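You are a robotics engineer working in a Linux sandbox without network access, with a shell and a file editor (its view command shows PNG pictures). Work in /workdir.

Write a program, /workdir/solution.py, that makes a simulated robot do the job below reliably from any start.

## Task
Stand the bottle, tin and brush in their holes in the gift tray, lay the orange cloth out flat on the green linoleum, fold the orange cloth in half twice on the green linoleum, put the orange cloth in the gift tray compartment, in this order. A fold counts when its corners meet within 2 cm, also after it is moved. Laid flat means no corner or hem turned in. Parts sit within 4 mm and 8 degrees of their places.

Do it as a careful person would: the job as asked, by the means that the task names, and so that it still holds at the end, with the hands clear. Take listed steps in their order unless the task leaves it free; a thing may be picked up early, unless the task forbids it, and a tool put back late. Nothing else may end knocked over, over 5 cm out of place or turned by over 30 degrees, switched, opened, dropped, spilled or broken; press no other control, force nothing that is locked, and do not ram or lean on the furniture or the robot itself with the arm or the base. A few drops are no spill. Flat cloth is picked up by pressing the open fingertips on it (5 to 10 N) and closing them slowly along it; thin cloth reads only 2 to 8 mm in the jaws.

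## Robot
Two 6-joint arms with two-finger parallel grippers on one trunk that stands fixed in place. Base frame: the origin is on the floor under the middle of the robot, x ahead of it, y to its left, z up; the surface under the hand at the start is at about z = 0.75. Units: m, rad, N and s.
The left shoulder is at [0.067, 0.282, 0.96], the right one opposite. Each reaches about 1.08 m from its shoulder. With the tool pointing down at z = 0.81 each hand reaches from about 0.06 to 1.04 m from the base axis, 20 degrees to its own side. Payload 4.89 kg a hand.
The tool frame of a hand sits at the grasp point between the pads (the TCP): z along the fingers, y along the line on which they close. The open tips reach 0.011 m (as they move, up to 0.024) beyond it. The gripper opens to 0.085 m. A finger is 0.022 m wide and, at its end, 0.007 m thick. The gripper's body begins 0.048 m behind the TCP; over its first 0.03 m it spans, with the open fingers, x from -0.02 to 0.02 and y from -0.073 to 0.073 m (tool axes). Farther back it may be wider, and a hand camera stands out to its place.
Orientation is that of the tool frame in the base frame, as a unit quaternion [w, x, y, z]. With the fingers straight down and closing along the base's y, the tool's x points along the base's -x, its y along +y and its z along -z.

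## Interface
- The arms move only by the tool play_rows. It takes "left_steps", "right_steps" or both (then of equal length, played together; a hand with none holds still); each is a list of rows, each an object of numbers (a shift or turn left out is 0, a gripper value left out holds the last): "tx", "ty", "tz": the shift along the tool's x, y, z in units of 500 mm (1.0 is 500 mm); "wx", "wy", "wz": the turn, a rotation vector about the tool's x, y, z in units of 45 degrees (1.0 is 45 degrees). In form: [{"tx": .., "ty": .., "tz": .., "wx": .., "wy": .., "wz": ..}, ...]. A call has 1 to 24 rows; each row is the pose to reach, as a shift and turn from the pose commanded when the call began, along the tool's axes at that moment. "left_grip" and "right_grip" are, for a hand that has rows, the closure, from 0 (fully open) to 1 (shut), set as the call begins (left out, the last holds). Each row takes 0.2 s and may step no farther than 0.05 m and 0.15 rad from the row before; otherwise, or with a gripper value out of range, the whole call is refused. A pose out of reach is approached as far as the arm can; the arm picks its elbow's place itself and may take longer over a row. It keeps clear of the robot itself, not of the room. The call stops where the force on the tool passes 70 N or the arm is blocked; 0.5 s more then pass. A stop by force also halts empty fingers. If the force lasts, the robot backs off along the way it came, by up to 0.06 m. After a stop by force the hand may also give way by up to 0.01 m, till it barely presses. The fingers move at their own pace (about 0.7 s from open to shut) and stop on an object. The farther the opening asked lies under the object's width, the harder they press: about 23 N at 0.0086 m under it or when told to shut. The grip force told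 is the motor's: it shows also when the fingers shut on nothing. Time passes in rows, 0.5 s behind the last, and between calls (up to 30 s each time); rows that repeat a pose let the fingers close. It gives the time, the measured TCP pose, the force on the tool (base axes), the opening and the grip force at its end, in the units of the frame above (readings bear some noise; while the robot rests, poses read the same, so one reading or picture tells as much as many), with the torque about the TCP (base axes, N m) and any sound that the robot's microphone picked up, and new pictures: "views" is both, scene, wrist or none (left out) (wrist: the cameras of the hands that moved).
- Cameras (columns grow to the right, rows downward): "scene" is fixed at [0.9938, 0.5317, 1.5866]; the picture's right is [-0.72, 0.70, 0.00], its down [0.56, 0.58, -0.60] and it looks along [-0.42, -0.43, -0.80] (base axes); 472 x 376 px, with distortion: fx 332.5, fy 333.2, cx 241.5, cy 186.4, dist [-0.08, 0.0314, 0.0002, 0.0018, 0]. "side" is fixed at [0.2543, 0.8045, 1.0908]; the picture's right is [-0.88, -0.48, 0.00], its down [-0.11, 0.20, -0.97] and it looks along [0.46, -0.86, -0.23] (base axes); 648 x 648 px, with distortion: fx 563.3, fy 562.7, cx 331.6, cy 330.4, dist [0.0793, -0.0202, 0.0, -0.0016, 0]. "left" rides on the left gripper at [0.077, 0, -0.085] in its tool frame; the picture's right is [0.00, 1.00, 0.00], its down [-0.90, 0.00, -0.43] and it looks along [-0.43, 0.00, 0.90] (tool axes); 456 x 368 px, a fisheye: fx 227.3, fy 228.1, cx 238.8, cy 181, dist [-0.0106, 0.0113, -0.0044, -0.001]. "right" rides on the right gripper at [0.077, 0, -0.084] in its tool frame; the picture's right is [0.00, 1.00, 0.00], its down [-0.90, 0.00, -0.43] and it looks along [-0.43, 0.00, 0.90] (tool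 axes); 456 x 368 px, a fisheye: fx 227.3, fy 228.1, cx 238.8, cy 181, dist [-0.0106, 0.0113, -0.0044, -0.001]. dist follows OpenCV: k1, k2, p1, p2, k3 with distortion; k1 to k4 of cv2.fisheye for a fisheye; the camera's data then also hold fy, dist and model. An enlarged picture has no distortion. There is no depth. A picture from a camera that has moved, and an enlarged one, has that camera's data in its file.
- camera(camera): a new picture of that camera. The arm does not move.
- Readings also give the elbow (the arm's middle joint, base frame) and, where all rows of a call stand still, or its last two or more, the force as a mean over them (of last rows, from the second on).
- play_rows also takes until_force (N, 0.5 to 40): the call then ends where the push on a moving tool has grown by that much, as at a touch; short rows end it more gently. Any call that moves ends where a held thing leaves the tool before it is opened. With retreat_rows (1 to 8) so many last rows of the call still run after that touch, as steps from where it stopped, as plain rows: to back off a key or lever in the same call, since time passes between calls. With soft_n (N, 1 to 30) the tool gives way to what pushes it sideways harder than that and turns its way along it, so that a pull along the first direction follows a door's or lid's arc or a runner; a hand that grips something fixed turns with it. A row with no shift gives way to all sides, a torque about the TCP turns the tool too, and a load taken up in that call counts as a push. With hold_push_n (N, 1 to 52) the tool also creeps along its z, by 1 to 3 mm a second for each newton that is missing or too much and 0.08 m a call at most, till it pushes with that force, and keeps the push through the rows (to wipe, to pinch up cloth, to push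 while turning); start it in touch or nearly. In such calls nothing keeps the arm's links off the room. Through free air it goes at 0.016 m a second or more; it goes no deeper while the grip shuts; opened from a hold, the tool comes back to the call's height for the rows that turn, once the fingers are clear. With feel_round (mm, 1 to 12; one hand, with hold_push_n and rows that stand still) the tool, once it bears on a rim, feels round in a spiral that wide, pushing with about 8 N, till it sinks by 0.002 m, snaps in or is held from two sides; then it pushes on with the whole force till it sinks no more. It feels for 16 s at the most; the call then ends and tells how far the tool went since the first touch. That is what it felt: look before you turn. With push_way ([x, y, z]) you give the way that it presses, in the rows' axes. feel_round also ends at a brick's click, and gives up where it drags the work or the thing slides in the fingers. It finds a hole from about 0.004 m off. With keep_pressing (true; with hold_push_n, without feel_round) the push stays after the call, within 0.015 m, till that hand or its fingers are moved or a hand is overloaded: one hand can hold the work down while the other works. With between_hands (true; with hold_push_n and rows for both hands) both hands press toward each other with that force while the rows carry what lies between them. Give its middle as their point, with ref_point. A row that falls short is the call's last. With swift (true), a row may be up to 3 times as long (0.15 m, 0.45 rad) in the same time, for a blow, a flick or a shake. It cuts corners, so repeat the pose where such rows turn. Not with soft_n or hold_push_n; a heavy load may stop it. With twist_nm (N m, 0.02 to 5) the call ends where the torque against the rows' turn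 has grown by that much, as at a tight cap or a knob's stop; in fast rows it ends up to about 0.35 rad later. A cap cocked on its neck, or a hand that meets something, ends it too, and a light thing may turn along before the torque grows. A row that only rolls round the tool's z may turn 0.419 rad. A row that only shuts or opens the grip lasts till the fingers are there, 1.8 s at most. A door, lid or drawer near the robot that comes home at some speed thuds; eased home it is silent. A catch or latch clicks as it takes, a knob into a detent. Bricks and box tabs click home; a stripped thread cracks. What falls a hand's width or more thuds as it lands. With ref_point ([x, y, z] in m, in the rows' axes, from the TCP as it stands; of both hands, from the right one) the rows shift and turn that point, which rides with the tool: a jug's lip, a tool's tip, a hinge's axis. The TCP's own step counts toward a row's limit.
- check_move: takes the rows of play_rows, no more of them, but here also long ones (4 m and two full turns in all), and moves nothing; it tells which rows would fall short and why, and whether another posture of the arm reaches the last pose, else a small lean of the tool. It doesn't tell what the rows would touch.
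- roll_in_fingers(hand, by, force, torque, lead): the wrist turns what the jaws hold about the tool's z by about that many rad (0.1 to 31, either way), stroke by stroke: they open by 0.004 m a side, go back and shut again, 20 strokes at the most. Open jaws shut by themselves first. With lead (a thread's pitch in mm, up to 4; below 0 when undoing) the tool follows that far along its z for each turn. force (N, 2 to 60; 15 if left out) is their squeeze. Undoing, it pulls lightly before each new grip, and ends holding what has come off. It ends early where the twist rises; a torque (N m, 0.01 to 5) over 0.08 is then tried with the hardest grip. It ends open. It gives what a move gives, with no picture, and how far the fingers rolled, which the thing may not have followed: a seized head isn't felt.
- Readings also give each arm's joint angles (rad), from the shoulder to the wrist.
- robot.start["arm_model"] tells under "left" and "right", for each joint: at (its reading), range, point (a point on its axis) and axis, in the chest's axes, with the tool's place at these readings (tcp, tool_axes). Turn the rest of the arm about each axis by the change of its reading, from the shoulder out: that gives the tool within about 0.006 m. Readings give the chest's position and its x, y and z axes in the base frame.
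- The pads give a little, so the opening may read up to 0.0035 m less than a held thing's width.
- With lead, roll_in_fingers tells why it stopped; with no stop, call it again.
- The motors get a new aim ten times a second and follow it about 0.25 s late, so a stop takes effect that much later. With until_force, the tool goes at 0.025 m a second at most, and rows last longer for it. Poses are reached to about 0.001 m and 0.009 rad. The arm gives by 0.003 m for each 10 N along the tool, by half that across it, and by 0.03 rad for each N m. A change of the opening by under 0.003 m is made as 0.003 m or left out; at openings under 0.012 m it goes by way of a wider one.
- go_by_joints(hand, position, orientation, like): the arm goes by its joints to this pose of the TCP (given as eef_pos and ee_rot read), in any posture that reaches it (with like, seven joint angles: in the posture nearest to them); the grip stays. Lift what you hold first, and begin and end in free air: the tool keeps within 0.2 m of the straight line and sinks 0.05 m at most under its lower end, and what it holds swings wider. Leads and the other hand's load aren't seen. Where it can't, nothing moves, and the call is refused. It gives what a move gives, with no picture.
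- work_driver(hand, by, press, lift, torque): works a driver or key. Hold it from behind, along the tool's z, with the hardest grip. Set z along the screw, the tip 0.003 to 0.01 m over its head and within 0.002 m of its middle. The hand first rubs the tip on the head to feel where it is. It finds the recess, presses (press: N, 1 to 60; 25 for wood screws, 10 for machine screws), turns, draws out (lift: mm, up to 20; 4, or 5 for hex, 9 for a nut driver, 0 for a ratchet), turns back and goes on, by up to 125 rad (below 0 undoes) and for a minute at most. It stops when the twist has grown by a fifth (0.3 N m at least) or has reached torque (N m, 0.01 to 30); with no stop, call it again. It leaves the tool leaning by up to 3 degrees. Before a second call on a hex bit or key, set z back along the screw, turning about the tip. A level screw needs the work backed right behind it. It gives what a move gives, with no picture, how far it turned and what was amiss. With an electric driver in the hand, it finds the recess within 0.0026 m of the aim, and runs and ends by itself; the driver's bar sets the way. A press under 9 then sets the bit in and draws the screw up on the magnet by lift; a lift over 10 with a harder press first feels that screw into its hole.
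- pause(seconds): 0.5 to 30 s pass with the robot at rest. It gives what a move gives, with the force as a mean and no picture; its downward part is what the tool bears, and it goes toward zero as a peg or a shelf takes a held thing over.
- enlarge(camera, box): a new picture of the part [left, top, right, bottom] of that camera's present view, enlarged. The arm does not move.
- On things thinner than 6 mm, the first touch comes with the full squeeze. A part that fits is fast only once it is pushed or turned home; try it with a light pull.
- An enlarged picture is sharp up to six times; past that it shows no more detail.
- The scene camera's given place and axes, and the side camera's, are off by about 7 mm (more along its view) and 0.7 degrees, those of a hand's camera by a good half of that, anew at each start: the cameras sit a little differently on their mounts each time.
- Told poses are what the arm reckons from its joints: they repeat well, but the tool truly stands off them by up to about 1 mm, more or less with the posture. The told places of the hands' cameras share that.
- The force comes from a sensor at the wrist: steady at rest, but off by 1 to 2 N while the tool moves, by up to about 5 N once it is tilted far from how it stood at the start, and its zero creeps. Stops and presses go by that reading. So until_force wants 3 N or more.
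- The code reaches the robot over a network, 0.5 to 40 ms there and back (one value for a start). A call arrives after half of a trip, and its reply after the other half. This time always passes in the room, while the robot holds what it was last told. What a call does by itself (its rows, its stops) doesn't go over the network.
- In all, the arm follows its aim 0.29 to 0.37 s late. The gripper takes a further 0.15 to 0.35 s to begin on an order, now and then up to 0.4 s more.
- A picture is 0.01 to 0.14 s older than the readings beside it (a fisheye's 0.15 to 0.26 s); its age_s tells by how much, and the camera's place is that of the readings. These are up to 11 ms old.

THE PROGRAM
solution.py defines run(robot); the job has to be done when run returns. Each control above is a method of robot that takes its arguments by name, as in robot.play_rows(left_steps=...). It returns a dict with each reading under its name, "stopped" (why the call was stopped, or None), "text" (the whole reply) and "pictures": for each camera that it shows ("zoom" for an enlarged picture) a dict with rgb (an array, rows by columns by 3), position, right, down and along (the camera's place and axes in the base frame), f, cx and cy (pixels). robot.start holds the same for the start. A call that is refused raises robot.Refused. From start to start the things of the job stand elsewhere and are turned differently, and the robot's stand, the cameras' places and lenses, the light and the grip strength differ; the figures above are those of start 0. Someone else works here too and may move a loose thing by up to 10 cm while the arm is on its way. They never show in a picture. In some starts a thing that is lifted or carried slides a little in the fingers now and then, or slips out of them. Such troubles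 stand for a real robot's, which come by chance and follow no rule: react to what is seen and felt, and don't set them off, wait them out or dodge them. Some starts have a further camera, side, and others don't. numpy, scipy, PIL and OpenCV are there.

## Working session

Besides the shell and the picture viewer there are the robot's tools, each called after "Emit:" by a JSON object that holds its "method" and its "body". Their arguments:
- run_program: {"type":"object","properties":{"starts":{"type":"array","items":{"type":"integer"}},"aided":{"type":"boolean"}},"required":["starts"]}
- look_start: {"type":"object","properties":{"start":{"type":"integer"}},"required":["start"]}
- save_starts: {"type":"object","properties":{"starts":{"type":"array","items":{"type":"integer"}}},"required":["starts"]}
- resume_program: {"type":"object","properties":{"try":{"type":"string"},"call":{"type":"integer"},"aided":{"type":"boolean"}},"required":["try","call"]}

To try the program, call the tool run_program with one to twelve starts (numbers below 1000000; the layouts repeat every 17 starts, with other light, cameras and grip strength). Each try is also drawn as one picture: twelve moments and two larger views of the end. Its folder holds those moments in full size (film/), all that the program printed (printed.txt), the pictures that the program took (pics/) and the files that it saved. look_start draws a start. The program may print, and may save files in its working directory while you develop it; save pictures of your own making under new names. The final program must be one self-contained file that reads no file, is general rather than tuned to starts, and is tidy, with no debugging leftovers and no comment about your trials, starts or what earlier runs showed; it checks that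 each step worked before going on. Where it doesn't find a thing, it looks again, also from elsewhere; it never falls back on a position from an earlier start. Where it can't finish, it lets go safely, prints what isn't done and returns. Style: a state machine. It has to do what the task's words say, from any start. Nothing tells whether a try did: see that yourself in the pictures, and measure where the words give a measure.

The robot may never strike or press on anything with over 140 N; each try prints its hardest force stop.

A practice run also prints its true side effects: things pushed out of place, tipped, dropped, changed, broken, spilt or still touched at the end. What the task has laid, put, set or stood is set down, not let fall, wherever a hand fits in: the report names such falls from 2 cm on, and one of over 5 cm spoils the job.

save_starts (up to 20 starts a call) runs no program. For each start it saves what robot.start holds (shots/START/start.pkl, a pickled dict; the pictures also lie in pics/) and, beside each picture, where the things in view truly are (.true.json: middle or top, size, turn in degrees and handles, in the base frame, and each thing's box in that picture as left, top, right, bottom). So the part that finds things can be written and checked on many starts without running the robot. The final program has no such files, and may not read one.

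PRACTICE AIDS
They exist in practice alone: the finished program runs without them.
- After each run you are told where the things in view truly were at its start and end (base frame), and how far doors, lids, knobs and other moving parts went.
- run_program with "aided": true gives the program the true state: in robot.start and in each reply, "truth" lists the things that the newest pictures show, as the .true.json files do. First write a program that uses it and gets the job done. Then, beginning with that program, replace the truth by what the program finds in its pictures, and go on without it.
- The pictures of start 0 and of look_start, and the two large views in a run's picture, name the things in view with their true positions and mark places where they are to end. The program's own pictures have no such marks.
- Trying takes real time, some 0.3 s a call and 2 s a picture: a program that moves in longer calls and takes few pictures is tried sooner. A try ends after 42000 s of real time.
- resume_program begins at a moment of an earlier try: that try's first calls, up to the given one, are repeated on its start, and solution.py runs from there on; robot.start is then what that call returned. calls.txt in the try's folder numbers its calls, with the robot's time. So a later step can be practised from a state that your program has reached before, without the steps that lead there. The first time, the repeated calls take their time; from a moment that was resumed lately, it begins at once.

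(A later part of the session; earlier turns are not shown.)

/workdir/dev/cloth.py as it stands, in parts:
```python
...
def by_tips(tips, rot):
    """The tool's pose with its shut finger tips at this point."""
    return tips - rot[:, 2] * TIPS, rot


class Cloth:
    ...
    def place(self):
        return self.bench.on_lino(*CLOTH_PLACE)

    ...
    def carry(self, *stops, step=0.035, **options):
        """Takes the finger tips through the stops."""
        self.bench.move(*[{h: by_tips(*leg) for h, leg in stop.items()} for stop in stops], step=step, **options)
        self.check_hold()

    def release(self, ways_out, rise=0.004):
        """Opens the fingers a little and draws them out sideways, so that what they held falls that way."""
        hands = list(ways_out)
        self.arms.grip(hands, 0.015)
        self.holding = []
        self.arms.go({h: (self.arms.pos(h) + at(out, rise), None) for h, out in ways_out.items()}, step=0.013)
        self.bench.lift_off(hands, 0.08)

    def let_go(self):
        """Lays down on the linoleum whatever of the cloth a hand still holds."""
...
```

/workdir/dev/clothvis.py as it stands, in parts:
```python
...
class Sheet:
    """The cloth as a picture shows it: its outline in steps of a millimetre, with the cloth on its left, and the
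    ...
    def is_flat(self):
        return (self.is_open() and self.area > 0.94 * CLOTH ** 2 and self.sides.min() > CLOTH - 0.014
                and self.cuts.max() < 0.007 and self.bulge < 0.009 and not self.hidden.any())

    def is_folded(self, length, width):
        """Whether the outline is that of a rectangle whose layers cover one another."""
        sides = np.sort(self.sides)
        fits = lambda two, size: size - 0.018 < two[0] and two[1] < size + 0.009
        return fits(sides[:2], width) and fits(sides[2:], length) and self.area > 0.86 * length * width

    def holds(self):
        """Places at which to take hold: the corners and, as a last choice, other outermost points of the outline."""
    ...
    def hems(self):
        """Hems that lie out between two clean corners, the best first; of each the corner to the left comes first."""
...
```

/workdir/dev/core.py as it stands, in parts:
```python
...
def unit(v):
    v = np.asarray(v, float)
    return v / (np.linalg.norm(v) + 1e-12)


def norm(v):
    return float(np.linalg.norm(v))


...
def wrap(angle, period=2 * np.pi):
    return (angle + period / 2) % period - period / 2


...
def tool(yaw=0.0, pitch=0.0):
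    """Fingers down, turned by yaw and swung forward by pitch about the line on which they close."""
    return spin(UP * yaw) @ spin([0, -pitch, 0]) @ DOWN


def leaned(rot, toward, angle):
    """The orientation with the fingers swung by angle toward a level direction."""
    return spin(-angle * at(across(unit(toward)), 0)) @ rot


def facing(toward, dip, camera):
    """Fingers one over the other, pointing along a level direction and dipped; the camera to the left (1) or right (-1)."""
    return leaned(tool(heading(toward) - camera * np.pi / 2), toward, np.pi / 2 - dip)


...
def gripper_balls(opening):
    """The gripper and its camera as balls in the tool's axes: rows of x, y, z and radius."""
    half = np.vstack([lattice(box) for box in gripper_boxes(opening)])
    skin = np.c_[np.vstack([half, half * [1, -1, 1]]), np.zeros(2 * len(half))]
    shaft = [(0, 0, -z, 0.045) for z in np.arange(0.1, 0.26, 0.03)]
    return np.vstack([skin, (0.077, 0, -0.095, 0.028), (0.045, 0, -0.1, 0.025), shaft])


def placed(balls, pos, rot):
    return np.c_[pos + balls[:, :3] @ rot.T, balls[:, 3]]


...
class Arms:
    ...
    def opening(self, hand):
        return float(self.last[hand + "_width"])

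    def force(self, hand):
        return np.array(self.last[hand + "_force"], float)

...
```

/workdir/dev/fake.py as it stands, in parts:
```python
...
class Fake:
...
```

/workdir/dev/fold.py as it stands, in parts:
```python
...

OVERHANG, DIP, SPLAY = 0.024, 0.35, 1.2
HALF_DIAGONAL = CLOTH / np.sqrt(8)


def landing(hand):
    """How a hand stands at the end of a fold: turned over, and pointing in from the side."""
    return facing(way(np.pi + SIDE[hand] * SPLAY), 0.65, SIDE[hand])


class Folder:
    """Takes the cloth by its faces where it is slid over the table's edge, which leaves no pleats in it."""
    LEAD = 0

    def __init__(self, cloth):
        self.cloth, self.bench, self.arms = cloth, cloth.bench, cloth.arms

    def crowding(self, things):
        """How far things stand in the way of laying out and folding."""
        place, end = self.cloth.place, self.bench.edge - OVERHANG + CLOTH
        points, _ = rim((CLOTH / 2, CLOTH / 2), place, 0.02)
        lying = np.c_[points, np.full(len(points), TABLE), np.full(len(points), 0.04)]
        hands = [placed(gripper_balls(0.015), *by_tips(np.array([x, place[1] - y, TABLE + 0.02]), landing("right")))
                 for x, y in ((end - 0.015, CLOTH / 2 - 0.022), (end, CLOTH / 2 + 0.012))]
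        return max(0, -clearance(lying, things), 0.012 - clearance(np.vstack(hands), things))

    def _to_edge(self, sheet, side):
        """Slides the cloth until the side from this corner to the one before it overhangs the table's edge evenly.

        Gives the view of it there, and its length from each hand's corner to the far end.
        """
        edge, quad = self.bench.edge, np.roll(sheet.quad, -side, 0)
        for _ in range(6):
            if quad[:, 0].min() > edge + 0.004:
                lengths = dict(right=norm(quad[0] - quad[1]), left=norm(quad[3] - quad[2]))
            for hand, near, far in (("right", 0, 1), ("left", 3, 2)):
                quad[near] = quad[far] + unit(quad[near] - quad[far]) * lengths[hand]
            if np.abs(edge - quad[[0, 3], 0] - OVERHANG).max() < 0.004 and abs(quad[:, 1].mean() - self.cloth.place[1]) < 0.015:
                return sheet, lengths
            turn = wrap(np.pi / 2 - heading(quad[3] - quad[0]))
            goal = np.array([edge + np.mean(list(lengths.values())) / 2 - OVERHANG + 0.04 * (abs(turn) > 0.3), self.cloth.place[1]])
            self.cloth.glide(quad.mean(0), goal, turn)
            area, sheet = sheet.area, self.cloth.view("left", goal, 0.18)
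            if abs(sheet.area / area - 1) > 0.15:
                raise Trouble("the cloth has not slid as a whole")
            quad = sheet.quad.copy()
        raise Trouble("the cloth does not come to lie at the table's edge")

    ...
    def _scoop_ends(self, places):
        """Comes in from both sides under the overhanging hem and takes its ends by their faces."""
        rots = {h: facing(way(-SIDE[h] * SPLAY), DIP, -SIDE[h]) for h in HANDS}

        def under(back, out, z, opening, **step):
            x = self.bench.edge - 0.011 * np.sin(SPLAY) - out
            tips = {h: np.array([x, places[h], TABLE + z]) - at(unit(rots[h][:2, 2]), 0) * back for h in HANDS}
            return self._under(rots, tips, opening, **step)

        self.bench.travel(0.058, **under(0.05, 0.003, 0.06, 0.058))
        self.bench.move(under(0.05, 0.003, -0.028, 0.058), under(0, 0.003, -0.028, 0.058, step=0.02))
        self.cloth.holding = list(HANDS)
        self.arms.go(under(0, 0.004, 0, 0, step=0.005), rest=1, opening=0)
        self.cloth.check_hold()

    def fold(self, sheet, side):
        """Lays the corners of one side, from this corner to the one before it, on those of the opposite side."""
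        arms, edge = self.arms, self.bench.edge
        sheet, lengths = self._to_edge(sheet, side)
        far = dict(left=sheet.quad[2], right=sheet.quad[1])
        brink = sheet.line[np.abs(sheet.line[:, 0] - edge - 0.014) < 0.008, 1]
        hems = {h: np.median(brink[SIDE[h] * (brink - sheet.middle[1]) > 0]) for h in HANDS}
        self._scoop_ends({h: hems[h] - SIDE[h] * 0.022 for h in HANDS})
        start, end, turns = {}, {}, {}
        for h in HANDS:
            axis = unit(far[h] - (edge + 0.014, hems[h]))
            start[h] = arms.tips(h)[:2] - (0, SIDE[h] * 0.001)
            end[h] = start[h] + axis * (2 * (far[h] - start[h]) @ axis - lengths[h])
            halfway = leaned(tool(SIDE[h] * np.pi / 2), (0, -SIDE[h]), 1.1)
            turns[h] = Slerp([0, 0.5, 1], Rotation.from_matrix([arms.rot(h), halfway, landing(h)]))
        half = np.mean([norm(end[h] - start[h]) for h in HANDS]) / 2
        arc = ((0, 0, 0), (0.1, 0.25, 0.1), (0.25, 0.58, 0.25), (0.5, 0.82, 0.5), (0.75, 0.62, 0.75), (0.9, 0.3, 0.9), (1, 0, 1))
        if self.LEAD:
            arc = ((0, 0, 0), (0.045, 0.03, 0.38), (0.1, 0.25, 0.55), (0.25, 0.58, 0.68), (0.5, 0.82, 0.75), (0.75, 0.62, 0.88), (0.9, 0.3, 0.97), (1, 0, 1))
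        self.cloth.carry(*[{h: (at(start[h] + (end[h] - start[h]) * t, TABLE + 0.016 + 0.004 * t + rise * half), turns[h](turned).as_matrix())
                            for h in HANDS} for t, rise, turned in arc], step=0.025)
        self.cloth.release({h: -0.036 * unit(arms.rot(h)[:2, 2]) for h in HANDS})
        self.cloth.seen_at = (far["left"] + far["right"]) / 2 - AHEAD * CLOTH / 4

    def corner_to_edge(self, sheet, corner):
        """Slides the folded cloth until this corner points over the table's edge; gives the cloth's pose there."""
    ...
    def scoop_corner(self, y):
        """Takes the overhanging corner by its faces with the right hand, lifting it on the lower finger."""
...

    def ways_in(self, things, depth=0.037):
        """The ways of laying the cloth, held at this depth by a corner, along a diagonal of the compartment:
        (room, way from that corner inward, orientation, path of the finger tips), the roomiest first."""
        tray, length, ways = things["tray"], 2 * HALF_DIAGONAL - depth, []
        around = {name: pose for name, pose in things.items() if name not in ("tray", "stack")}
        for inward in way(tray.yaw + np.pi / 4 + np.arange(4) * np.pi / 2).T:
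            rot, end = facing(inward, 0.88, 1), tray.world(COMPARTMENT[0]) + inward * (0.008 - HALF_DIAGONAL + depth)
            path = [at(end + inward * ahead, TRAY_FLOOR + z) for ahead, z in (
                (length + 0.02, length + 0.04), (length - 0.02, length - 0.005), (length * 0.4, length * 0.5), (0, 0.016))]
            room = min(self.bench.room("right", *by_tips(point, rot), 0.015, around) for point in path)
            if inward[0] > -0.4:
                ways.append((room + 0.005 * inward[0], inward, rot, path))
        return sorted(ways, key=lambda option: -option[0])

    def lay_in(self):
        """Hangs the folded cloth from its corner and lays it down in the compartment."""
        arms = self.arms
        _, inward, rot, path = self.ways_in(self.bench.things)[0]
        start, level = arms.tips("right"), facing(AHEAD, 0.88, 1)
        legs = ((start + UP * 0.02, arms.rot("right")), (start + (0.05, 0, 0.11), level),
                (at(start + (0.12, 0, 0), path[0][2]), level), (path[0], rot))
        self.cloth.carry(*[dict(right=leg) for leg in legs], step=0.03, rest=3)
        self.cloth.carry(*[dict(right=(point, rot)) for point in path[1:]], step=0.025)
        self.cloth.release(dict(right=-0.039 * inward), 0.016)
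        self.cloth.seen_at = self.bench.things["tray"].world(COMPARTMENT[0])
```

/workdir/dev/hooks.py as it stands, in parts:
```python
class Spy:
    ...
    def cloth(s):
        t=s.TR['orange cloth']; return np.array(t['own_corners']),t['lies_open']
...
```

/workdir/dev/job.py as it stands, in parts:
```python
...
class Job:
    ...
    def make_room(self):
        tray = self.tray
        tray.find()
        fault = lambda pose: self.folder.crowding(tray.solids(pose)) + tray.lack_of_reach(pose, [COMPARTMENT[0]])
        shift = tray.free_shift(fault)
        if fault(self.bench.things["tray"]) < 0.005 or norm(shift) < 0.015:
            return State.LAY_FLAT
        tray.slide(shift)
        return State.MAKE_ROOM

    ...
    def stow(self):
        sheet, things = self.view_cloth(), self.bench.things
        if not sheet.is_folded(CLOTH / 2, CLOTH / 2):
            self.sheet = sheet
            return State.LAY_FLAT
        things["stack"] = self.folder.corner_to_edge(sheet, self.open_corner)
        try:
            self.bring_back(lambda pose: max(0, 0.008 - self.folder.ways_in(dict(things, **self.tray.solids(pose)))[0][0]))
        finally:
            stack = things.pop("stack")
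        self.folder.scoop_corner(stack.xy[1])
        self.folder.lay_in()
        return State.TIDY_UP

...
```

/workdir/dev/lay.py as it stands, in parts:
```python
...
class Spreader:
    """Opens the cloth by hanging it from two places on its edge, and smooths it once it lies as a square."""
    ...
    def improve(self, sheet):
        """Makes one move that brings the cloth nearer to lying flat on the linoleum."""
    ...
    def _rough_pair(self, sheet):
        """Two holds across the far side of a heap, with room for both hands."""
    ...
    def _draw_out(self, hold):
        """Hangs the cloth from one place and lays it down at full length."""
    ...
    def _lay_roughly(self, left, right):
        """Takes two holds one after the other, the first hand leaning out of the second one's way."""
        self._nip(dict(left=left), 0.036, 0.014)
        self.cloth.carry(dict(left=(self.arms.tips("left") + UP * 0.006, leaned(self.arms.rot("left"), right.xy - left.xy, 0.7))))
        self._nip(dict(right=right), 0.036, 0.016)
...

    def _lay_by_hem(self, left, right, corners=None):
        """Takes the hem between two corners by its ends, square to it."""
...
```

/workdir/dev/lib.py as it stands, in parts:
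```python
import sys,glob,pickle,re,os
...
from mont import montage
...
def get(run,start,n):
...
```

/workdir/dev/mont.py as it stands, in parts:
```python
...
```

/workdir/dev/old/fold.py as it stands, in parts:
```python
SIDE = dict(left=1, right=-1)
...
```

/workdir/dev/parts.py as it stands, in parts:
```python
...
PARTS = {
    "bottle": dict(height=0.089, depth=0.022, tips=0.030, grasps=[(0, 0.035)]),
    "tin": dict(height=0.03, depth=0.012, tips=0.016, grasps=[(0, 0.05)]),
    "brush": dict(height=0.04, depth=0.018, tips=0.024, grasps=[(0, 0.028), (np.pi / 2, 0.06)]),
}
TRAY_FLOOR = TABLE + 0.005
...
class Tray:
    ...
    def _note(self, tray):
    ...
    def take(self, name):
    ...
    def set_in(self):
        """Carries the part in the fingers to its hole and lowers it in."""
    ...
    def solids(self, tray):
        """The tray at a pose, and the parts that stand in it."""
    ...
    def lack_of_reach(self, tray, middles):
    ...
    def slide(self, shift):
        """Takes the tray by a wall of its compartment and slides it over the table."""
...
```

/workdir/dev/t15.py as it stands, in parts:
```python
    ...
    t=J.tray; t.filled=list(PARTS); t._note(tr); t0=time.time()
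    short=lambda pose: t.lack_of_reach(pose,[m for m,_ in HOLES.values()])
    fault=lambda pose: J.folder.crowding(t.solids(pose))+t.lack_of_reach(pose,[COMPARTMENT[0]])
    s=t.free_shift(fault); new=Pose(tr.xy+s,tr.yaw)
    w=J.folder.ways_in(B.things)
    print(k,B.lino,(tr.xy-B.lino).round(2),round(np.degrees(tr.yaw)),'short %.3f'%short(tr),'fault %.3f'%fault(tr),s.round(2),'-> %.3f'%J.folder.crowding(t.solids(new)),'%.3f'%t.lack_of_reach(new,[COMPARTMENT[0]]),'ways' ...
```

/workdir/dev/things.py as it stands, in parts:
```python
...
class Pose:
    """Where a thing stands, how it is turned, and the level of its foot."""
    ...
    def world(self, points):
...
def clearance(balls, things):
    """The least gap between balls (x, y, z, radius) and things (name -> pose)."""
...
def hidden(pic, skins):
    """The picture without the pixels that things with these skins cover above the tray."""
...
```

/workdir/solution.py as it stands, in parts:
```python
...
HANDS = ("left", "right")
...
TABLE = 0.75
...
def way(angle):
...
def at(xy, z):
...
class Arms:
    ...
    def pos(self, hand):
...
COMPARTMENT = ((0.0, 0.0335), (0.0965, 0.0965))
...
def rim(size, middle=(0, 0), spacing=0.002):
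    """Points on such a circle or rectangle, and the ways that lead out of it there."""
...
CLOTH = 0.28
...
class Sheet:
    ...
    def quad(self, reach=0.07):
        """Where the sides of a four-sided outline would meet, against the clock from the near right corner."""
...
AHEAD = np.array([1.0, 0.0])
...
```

```bash
cd /workdir/dev; export PYTHONPATH=$PYTHONPATH:/workdir/dev:/workdir; python3 - <<'E'
s=open('fold.py').read()
a=s.index('def landing('); b=s.index('class Folder')
s=s[:a]+'''def scooping(hand):
    """How a hand comes in from the side, along the table's edge."""
    return facing(way(-SIDE[hand] * SPLAY), DIP, -SIDE[hand])


def flip(hand, start, end, dip):
    """The way of a hand's finger tips through a fold; it turns over with its corner and lands at this dip."""
    halfway = leaned(tool(SIDE[hand] * np.pi / 2), (0, -SIDE[hand]), 1.1)
    landed = facing(way(np.pi + SIDE[hand] * SPLAY), dip, SIDE[hand])
    turns = Slerp([0, 0.5, 1], Rotation.from_matrix([scooping(hand), halfway, landed]))
    arc = ((0, 0, 0), (0.1, 0.25, 0.1), (0.25, 0.58, 0.25), (0.5, 0.82, 0.5), (0.75, 0.62, 0.75), (0.9, 0.3, 0.9), (1, 0, 1))
    if Folder.LEAD:
        arc = ((0, 0, 0), (0.045, 0.03, 0.38), (0.1, 0.25, 0.55), (0.25, 0.58, 0.68), (0.5, 0.82, 0.75), (0.75, 0.62, 0.88), (0.9, 0.3, 0.97), (1, 0, 1))
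    return [(at(start + (end - start) * t, TABLE + 0.016 + 0.004 * t + rise * norm(end - start) / 2), turns(turned).as_matrix())
            for t, rise, turned in arc]


def swept(path):
    """The room that the shut gripper takes up along such a way, and as it is drawn out at the end."""
    tips, rot = path[-1]
    path = path + [(tips - at(unit(rot[:2, 2]), 0) * 0.036, rot)]
    return np.vstack([placed(gripper_balls(0.015), *by_tips(*leg)) for leg in path])


'''+s[b:]
a=s.index('    def crowding('); b=s.index('    def _to_edge')
s=s[:a]+'''    def needed_room(self):
        """The room beside the cloth's place that laying out and folding take up, as balls."""
        points, _ = rim((CLOTH / 2, CLOTH / 2), self.cloth.place, 0.02)
        start = np.array([self.bench.edge - 0.014, self.cloth.place[1] - CLOTH / 2 + 0.022])
        balls = swept(flip("right", start, start + AHEAD * (CLOTH - 0.02), LANDING_DIPS[-1])) + (0, 0, 0, 0.008)
        return np.vstack([np.c_[points, np.tile((TABLE + 0.12, 0.1), (len(points), 1))], balls[balls[:, 2] < TABLE + 0.15]])

'''+s[b:]
s=s.replace('''OVERHANG, DIP, SPLAY = 0.024, 0.35, 1.2
''','''OVERHANG, DIP, SPLAY = 0.024, 0.35, 1.2
LANDING_DIPS = (0.65, 0.8, 0.98)
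''')
s=s.replace('''rots = {h: facing(way(-SIDE[h] * SPLAY), DIP, -SIDE[h]) for h in HANDS}''','''rots = {h: scooping(h) for h in HANDS}''')
a=s.index('        start, end, turns = {}, {}, {}'); b=s.index('        self.cloth.release({h: -0.036')
s=s[:a]+'''        paths = {}
        for hand in HANDS:
            axis, start = unit(far[hand] - (edge + 0.014, hems[hand])), arms.tips(hand)[:2] - (0, SIDE[hand] * 0.001)
            end = start + axis * (2 * (far[hand] - start) @ axis - lengths[hand])
            paths[hand] = max((flip(hand, start, end, dip) for dip in LANDING_DIPS),
                              key=lambda path: min(0.008, clearance(swept(path), self.bench.things)))
        self.cloth.carry(*[dict(zip(HANDS, legs)) for legs in zip(*paths.values())], step=0.025)
'''+s[b:]
a=s.index('    def ways_in('); b=s.index('    def lay_in')
s=s[:a]+'''    def way_in(self, things, depth=0.037):
        """The roomiest way of laying the cloth, held at this depth by a corner, along a diagonal of the compartment:
        the room, the way from that corner inward, the hand's orientation and the path of its finger tips."""
        tray, length, ways = things["tray"], 2 * HALF_DIAGONAL - depth, []
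        around = {name: pose for name, pose in things.items() if name not in ("tray", "stack")}
        for inward in way(tray.yaw + np.pi / 4 + np.arange(4) * np.pi / 2).T:
            end = tray.world(COMPARTMENT[0]) + inward * (0.008 - HALF_DIAGONAL + depth)
            path = [at(end + inward * ahead, TRAY_FLOOR + z) for ahead, z in (
                (length + 0.02, length + 0.04), (length - 0.02, length - 0.005), (length * 0.4, length * 0.5), (0, 0.016))]
            for dip in (0.88, 1.05, 1.2) * bool(inward[0] > -0.4):
                rot = facing(inward, dip, 1)
                room = min(self.bench.room("right", *by_tips(point, rot), 0.015, around)
                           for point in (*path, path[-1] + at(-depth * inward, 0.016)))
                ways.append((min(room, 0.012) + 0.002 * inward[0] - 0.01 * dip, len(ways), room, inward, rot, path))
        return max(ways)[2:]

'''+s[b:]
s=s.replace("self.ways_in(self.bench.things)[0]","self.way_in(self.bench.things)")
open('fold.py','w').write(s)
s=open('job.py').read()
s=s.replace("self.folder.ways_in(dict(things, **self.tray.solids(pose)))[0][0]","self.folder.way_in(dict(things, **self.tray.solids(pose)))[0]")
s=s.replace("max(0, 0.008 - self.folder.way_in","max(0, 0.006 - self.folder.way_in")
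s=s.replace('''        fault = lambda pose: self.folder.crowding(tray.solids(pose)) + tray.lack_of_reach(pose, [COMPARTMENT[0]])
''','''        needed = self.folder.needed_room()
        fault = lambda pose: max(0, -clearance(needed, tray.solids(pose))) + 0.3 * tray.lack_of_reach(pose, [COMPARTMENT[0]])
''')
open('job.py','w').write(s)
s=open('t15.py').read()
s=s.replace("J.folder.crowding(t.solids(pose))+t.lack","max(0,-clearance(nd,t.solids(pose)))+0.3*t.lack").replace("J.folder.crowding(t.solids(new))","-clearance(nd,t.solids(new))").replace("    short=lambda","    nd=J.folder.needed_room()\n    short=lambda")
s=s.replace("w=J.folder.ways_in(B.things)","w=[J.folder.way_in(B.things)]").replace("['%d r%.3f %s'%(","['dip%.2f %d r%.3f %s'%(-np.arcsin(x[2][2,2]),")
open('t15.py','w').write(s)
E
python3 t15.py
```

```text
[(0, -90.0, [0.17, -0.49]), (1, -90.0, [0.17, -0.49]), (4, -90.0, [0.17, -0.49]), (6, -90.0, [0.17, -0.49]), (13, -90.0, [0.17, -0.49]), (14, -90.0, [0.17, -0.49])]
0 [0.74 0.12] [ 0.07 -0.2 ] -56 short 0.000 fault 0.026 [ 0.03 -0.08] -> -0.004 0.000 ways ["dip1.05 -11 r0.045 (0.008, 'bottle')"]
1 [0.74 0.02] [ 0.03 -0.18] -3 short 0.000 fault 0.026 [-0.1  -0.11] -> -0.004 0.000 ways ["dip0.88 -48 r0.147 (0.098, 'tin')"]
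2 [0.79 0.07] [ 0.04 -0.3 ] -84 short 0.000 fault 0.000 [0. 0.] -> -0.008 0.000 ways ["dip1.20 50 r0.042 (0.016, 'brush')"]
3 [0.74 0.12] [ 0.09 -0.28] 76 short 0.030 fault 0.006 [-0.01 -0.02] -> -0.000 0.000 ways ["dip0.88 30 r0.148 (0.058, 'chair')"]
4 [0.74 0.02] [ 0.14 -0.22] -82 short 0.000 fault 0.047 [-0.01 -0.06] -> -0.003 0.000 ways ["dip1.05 -37 r0.022 (0.008, 'bottle')"]
5 [0.74 0.12] [ 0.05 -0.19] 11 short 0.000 fault 0.026 [-0.1  -0.11] -> -0.003 0.000 ways ["dip0.88 -34 r0.100 (0.098, 'tin')"]
6 [0.74 0.12] [ 0.14 -0.24] -87 short 0.000 fault 0.038 [-0.03 -0.04] -> -0.002 0.000 ways ["dip0.88 -41 r0.014 (-0.004, 'bottle')"]
7 [0.74 0.12] [ 0.11 -0.21] -27 short 0.000 fault 0.026 [-0.12 -0.1 ] -> -0.000 0.000 ways ["dip1.05 18 r0.020 (0.008, 'bottle')"]
8 [0.74 0.02] [ 0.15 -0.17] -15 short 0.000 fault 0.019 [ 0.06 -0.1 ] -> -0.000 0.010 ways ["dip0.88 -59 r0.023 (0.098, 'tin')"]
9 [0.74 0.02] [ 0.14 -0.22] -110 short 0.000 fault 0.076 [ 0.08 -0.07] -> 0.000 0.036 ways ["dip1.05 -65 r0.027 (0.008, 'bottle')"]
10 [0.74 0.02] [ 0.19 -0.29] 85 short 0.090 fault 0.000 [0. 0.] -> -0.004 0.000 ways ["dip0.88 -50 r0.073 (0.084, 'bottle')"]
11 [0.74 0.02] [ 0.08 -0.23] 11 short 0.000 fault 0.026 [-0.12 -0.07] -> -0.001 0.000 ways ["dip0.88 -34 r0.131 (0.098, 'tin')"]
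12 [0.79 0.07] [ 0.08 -0.21] -101 short 0.000 fault 0.076 [-0.   -0.09] -> 0.000 0.000 ways ["dip1.05 -56 r0.013 (0.008, 'bottle')"]
13 [0.74 0.07] [ 0.05 -0.31] -91 short 0.000 fault 0.000 [0. 0.] -> -0.008 0.000 ways ["dip1.20 44 r0.078 (0.016, 'brush')"]
14 [ 0.74 -0.08] [ 0.05 -0.26] -106 short 0.000 fault 0.043 [-0.05 -0.04] -> 0.001 0.000 ways ["dip1.20 29 r0.099 (0.016, 'brush')"]
15 [0.79 0.02] [ 0.1  -0.18] -60 short 0.000 fault 0.034 [ 0.02 -0.09] -> -0.003 0.000 ways ["dip1.05 -14 r0.002 (0.008, 'bottle')"]
16 [ 0.74 -0.08] [ 0.14 -0.22] -119 short 0.000 fault 0.077 [ 0.1  -0.06] -> 0.001 0.037 ways ["dip1.20 15 r0.012 (0.016, 'brush')"]
```

```bash
cd /workdir/dev; export PYTHONPATH=$PYTHONPATH:/workdir/dev:/workdir; cat > spy.py <<'E'

import pickle, traceback
np.set_printoptions(precision=3,suppress=True,linewidth=200)
_n=[0]; _log=open('log.txt','w')
def keep(tag,**d):
    _n[0]+=1; pickle.dump(d,open('d%03d_%s.pkl'%(_n[0],tag),'wb'))
def log(*a): print(*a,file=_log,flush=True)
_N={'tray':'oak gift tray','bottle':'oil bottle','tin':'beeswax tin','brush':'wax brush','scrap':'scrap tray','chair':'doll chair'}
_mm=lambda v:'('+','.join('%d'%round(x*1000) for x in v)+')'
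class Spy:
    def __init__(s,J):
        global fit_edges,locate,print
        s.J=J; s.B=B=J.bench; s.A=A=B.arms; s.TR={t['name']:t for t in J.robot.start.get('truth',[])}; s.tag='x'; s.calls=0; s.out=[]
        oc=A.call
        def call(name,**a):
            s.calls+=1; r=oc(name,**a)
            for t in r.get('truth') or []: s.TR[t['name']]=t
            if name=='play_rows':
                hs=[h for h in HANDS if h+'_steps' in a]
                log('    c%d %.1f'%(s.calls,r['time']),len(a[hs[0]+'_steps']),{k:(round(v,2) if isinstance(v,float) else v) for k,v in a.items() if 'steps' not in k},*['%s %s F%s w%.1f'%(h[0],A.tips(h).round(4),A.force(h).round(1),A.opening(h)*1000) for h in hs],r.get('stopped') or '',r['text'].split('\n')[0][:200] if 'feel_round' in a else '')
                if 'until_force' in a and a['until_force']==3: s.side()
            return r
        A.call=call
        for f in('wide','close'):
            def w(*a,_f=getattr(B.eyes,f),_k=f):
                s.calls+=0; p=_f(*a); keep(s.tag+'_'+_k+a[0][0],pic=p,truth=list(s.TR.values()),args=a,lino=B.lino,state={h:(A.pos(h),A.rot(h),A.opening(h)) for h in HANDS}); return p
            setattr(B.eyes,f,w)
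        fe,lo,pr=fit_edges,locate,print
        def err(n,p):
            t=s.TR.get(_N.get(n))
            return '%s %.0fdeg'%(_mm(p.xy-t['centre'][:2]),np.degrees(wrap(p.yaw-np.radians(t['yaw']),np.pi))) if t else p.xy
        def fit_edges(n,*a):
            p,q=fe(n,*a); log('   fit',n,'#%d %.2f'%(_n[0],q),err(n,p)); return p,q
        def locate(n,*a,**k):
            p,q=lo(n,*a,**k); log('   loc',n,'#%d %.2f'%(_n[0],q),err(n,p)); return p,q
        def print(*a):
            text=' '.join(map(str,a)); log('!',text,'#%d'%_n[0]); s.out.append('!'+text.split(': ',1)[-1][-50:])
        s.print=pr
        ov=J.cloth.view
        def view(*a,**k):
            sh=ov(*a,**k); log('V #%d'%_n[0],s.cloth(),'a%.3f'%(sh.area/CLOTH**2),'s'+_mm(sh.sides),'c'+_mm(sh.cuts),'b%.0f'%(sh.bulge*1000),'hid' if sh.hidden.any() else ''); return sh
        J.cloth.view=view
        s.trace(J,*[x.name.lower() for x in State][:-1]); s.trace(J.tray,'take','set_in','stands','slide')
        s.trace(J.spreader,'_draw_out','_lay_roughly','_lay_by_hem','_smooth'); s.trace(J.cloth,'glide','let_go')
        s.trace(J.folder,'fold','_scoop_ends','scoop_corner','lay_in')
        on=J.cloth.nip
        def nip(holds,*a):
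            on(holds,*a); t=s.TR.get('orange cloth')
            near=lambda xy:min((round(norm(np.array(c[:2])-xy)*1000),i) for i,c in enumerate(t['own_corners'])) if t else ''
            log('N',*['%s%s f%.1f %s w%.1f'%(h[0],_mm(x.xy),x.flaw,near(x.xy),A.opening(h)*1000) for h,x in holds.items()])
        J.cloth.nip=nip
    def cloth(s):
        t=s.TR.get('orange cloth')
        if not t: return ''
        c=np.array(t['own_corners']); d=np.linalg.norm(c[:,None]-c,axis=2); h=np.linalg.norm((c[:,None]-c)[...,:2],axis=2)
        pair=min((max(d[0,1],d[2,3]),max(h[0,1],h[2,3])),(max(d[0,3],d[1,2]),max(h[0,3],h[1,2])))
        return 'lo%.2f top%d z%s pair%s all%s'%(t['lies_open'],round((t['top_z']-.75)*1000),_mm(c[:,2]-.75),_mm(pair),_mm((d.max(),h.max())))
    def side(s):
        if 'side' in s.J.robot.start['pictures']:
            r=s.A.call('camera',camera='side'); keep(s.tag+'_side',pic=r['pictures']['side'],truth=r.get('truth'))
    def trace(s,obj,*names):
        for n in names:
            def w(*a,_f=getattr(obj,n),_k=n,**k):
                log('>',_k,*[x if isinstance(x,str) else _mm(x) for x in a if isinstance(x,str) or isinstance(x,np.ndarray) and x.ndim==1],'#%d c%d t%.0f'%(_n[0],s.calls,s.A.last['time'])); s.tag=_k.strip('_').replace('_','')
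                r=_f(*a,**k)
                if _k in('_scoop_ends','scoop_corner'): s.side()
                if _k in('stands',): log('=',r,{q:s.TR.get(_N[a[0]],{}).get(q) for q in('foot_top_z','tilt')})
                return r
            setattr(obj,n,w)
def run(robot):
    J=Job(robot); S=Spy(J); k=int(abs(robot.start['left_eef_pos'][0])*1e4)
    variant(J,k)
    try: J.run()
    except Exception: log(traceback.format_exc()); S.out.append(traceback.format_exc()[-200:])
    log('END',S.A.last['time'],S.cloth()); S.print(' '.join(S.out)[-300:],S.cloth())
E
cat > var.py <<'E'
def variant(J,k):
    Spreader.HEAP=k%2; Folder.LEAD=k//2%2; log('VAR heap',Spreader.HEAP,'lead',Folder.LEAD)
E
cat > t16.py <<'E'
from lib import *
from fake import Fake
def sheet(run,s,n):
    d=get(run,s,n); a=d['args']; return Sheet(d['pic'],a[1],a[2],d['lino'])
r=Fake(7); J=Job(r); B=J.bench; r.A=B.arms; B.lino=np.array([0.74,0.12]); B.edge=0.531; C=J.cloth; S=J.spreader; F=J.folder
B.things['tray']=Pose((0.73,-0.19),np.radians(-27)); J.tray.filled=list(PARTS); J.tray._note(B.things['tray'])
def T(tag): print(tag,round(r.s['time'],1),[B.arms.tips(h).round(3) for h in HANDS],C.holding)
sh=sheet('010',41,19); C.seen_at=sh.middle; S.improve(sh); T('glide')
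for run,s,n in [('010',s,n) for s,n in ((34,19),(35,19),(36,17),(37,17),(38,19),(39,19),(40,19),(41,19),(42,19),(43,19),(44,17),(45,19))]:
    x=sheet(run,s,n); oc=np.array([t for t in get(run,s,n)['truth'] if t['name']=='orange cloth'][0]['own_corners'])[:,:2]
    print(s,[min((round(norm(c-h.xy)*1000),i) for i,c in enumerate(oc)) for h in S._rough_pair(x)],len(x.hems()),end='; ')
l,rr=S._rough_pair(sh); o=C.place-sh.middle
S._lay_roughly(l._replace(xy=l.xy+o),rr._replace(xy=rr.xy+o)); T('rough')
S._draw_out(l._replace(xy=l.xy+o)); T('draw')
sh=sheet('010',41,28); C.seen_at=sh.middle; S.improve(sh); T('smooth'); S.improve(sh); T('hem')
S._lay_by_hem(*[c.xy for c in sh.hems()[0]],sh.hems()[0]); T('hem2')
import glob
print([os.path.basename(f) for f in sorted(glob.glob('../runs/024_start41/d*closel.pkl'))])
L=[sheet('024',41,int(os.path.basename(f)[1:4])) for f in sorted(glob.glob('../runs/024_start41/d*closel.pkl'))]
for x in L: print(x.quad.round(3).tolist(),x.sides,x.area/CLOTH**2,x.is_flat(),x.is_folded(CLOTH,CLOTH/2),x.is_folded(CLOTH/2,CLOTH/2))
F._to_edge=lambda s,k:(s,dict(left=.275,right=.275))
F.fold(L[1],0); T('fold')
C.view=lambda *a:L[-1]
try: F.corner_to_edge(L[-1],2)
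except Trouble as e: print(e)
F.scoop_corner(0.17); T('scoop'); F.lay_in(); T('in')
C.holding=['left','right']; r.s['left_width']=r.s['right_width']=0.003; B.arms.last=dict(r.s); J.let_go(); T('letgo')
B.things['tin']=Pose((0.6,-0.38)); J.tray.filled=['bottle']; B.things['brush']=Pose((0.62,-0.45)); J.tray._measure=lambda *a:None
locate=lambda n,p,xy,*a:(Pose(xy),1)
for n in ('tin','brush'):
    t0=time.time(); J.tray.take(n); J.tray.sight=lambda p:True; B.eyes.close=lambda *a:None
    og=B.move
    def mv(*st,**k): print([s['right'][0].round(3).tolist() for s in st]); og(*st,**k)
    B.move=mv
    J.tray.set_in(); B.move=og; J.tray.filled.append(n); T(n+' %.1f'%(time.time()-t0))
B.things['tin']=Pose((0.6,-0.38)); J.tray.filled=['bottle']; J.tray.take('tin'); B.spot=lambda *a:False; t0=time.time(); J.tray.let_go(); T('put %.1f'%(time.time()-t0))
J.tray.find=lambda:None; J.tray.slide(np.array([0.05,0.03])); T('slide')
E
python3 t16.py
```

```text
glide 12.8 [array([0.7 , 0.09, 0.83]), array([ 0.54, -0.18,  1.03])] []
34 [(1, 2), (5, 3)] 0; 35 [(1, 2), (9, 3)] 0; 36 [(46, 2), (75, 1)] 0; 37 [(1, 2), (3, 3)] 0; 38 [(1, 2), (13, 3)] 0; 39 [(2, 2), (3, 3)] 0; 40 [(1, 2), (6, 3)] 0; 41 [(1, 2), (2, 3)] 0; 42 [(2, 2), (19, 3)] 0; 43 [(3, 2), (2, 3)] 0; 44 [(4, 2), (1, 3)] 0; 45 [(2, 2), (2, 3)] 0; rough 45.8 [array([0.56, 0.27, 0.85]), array([0.56, 0.05, 0.85])] []
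draw 61.8 [array([0.67, 0.29, 0.88]), array([ 0.54, -0.18,  1.03])] []
smooth 82.6 [array([0.84, 0.3 , 0.81]), array([0.58, 0.02, 0.81])] []
hem 100.8 [array([0.56, 0.3 , 0.85]), array([0.56, 0.02, 0.85])] []
hem2 121.7 [array([0.56, 0.29, 0.85]), array([0.56, 0.02, 0.85])] []
['d003_0_closel.pkl', 'd004_g1_closel.pkl', 'd014_f1_closel.pkl', 'd015_g2_closel.pkl', 'd016_g2_closel.pkl', 'd026_f2_closel.pkl']
[[0.569, 0.017], [0.837, 0.006], [0.845, 0.279], [0.574, 0.291]] [0.27 0.27 0.27 0.27] 0.9466709183673467 True False False
[[0.517, -0.003], [0.781, -0.006], [0.779, 0.266], [0.519, 0.269]] [0.26 0.27 0.26 0.27] 0.9103698979591834 False False False
[[0.651, -0.008], [0.785, -0.007], [0.783, 0.269], [0.647, 0.267]] [0.13 0.28 0.14 0.28] 0.48357142857142854 False True False
[[0.547, 0.069], [0.821, 0.054], [0.829, 0.189], [0.556, 0.205]] [0.27 0.13 0.27 0.14] 0.480204081632653 False True False
[[0.512, 0.061], [0.786, 0.064], [0.785, 0.199], [0.511, 0.197]] [0.27 0.14 0.27 0.14] 0.48042091836734685 False True False
[[0.653, 0.061], [0.792, 0.062], [0.792, 0.201], [0.654, 0.2]] [0.14 0.14 0.14 0.14] 0.2506760204081632 False False True
fold 136.3 [array([0.78, 0.28, 0.85]), array([ 0.78, -0.02,  0.85])] []
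reach left [0.76 0.24 0.86]
reach left [0.76 0.22 0.86]
reach left [0.75 0.21 0.86]
the folded cloth does not turn
scoop 187.6 [array([0.54, 0.54, 1.04]), array([0.53, 0.17, 0.75])] ['right']
in 200.0 [array([0.54, 0.54, 1.04]), array([ 0.72, -0.07,  0.87])] []
letgo 206.1 [array([0.53, 0.47, 0.88]), array([ 0.71, -0.15,  0.88])] []Traceback (most recent call last):
  File "/workdir/dev/t16.py", line 31, in <module>
    t0=time.time(); J.tray.take(n); J.tray.sight=lambda p:True; B.eyes.close=lambda *a:None
                    ~~~~~~~~~~~^^^
  File "<string>", line 119, in take
  File "<string>", line 97, in locate
  File "<string>", line 97, in <genexpr>
  File "<string>", line 86, in likeness
TypeError: unsupported operand type(s) for -: 'float' and 'NoneType'
```

```bash
cd /workdir/dev; ls; wc -l core.py calib.py things.py bench.py parts.py clothvis.py cloth.py lay.py fold.py job.py spy.py var.py; cat mk.sh
```

```text
b1.py
base.py
bench.py
c1.py
calib.py
cloth.py
clothvis.py
col.py
core.py
devutil.py
devutil2.py
e1.py
e2.py
e3.py
e4.py
expbase.py
fake.py
fix007.pkl
fold.py
fold_old.py
hooks.py
job.py
kin.py
lay.py
lib.py
ls.py
m.png
m1.png
m2.png
mk.sh
mont.py
old
p1.py
parts.py
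r1.py
r2.py
r3.py
r4.py
r5.py
r6.py
r7.py
r8.py
r8s.py
rbase.py
see.py
spy.py
t1.py
t10.py
t11.py
t12.py
t13.py
t14.py
t15.py
t16.py
t2.py
t3.py
t4.py
t5.py
t6.py
t7.py
t8.py
t9.py
things.py
v.py
var.py
  298 core.py
   60 calib.py
  243 things.py
  179 bench.py
  265 parts.py
  138 clothvis.py
  146 cloth.py
  144 lay.py
  167 fold.py
  163 job.py
   75 spy.py
    2 var.py
 1880 total
#!/bin/bash
cd /workdir/dev; cat core.py calib.py things.py bench.py parts.py clothvis.py cloth.py lay.py fold.py job.py "$@" > ../solution.py; python3 -m py_compile ../solution.py; python3 -m pyflakes ../solution.py 2>/dev/null | head
```

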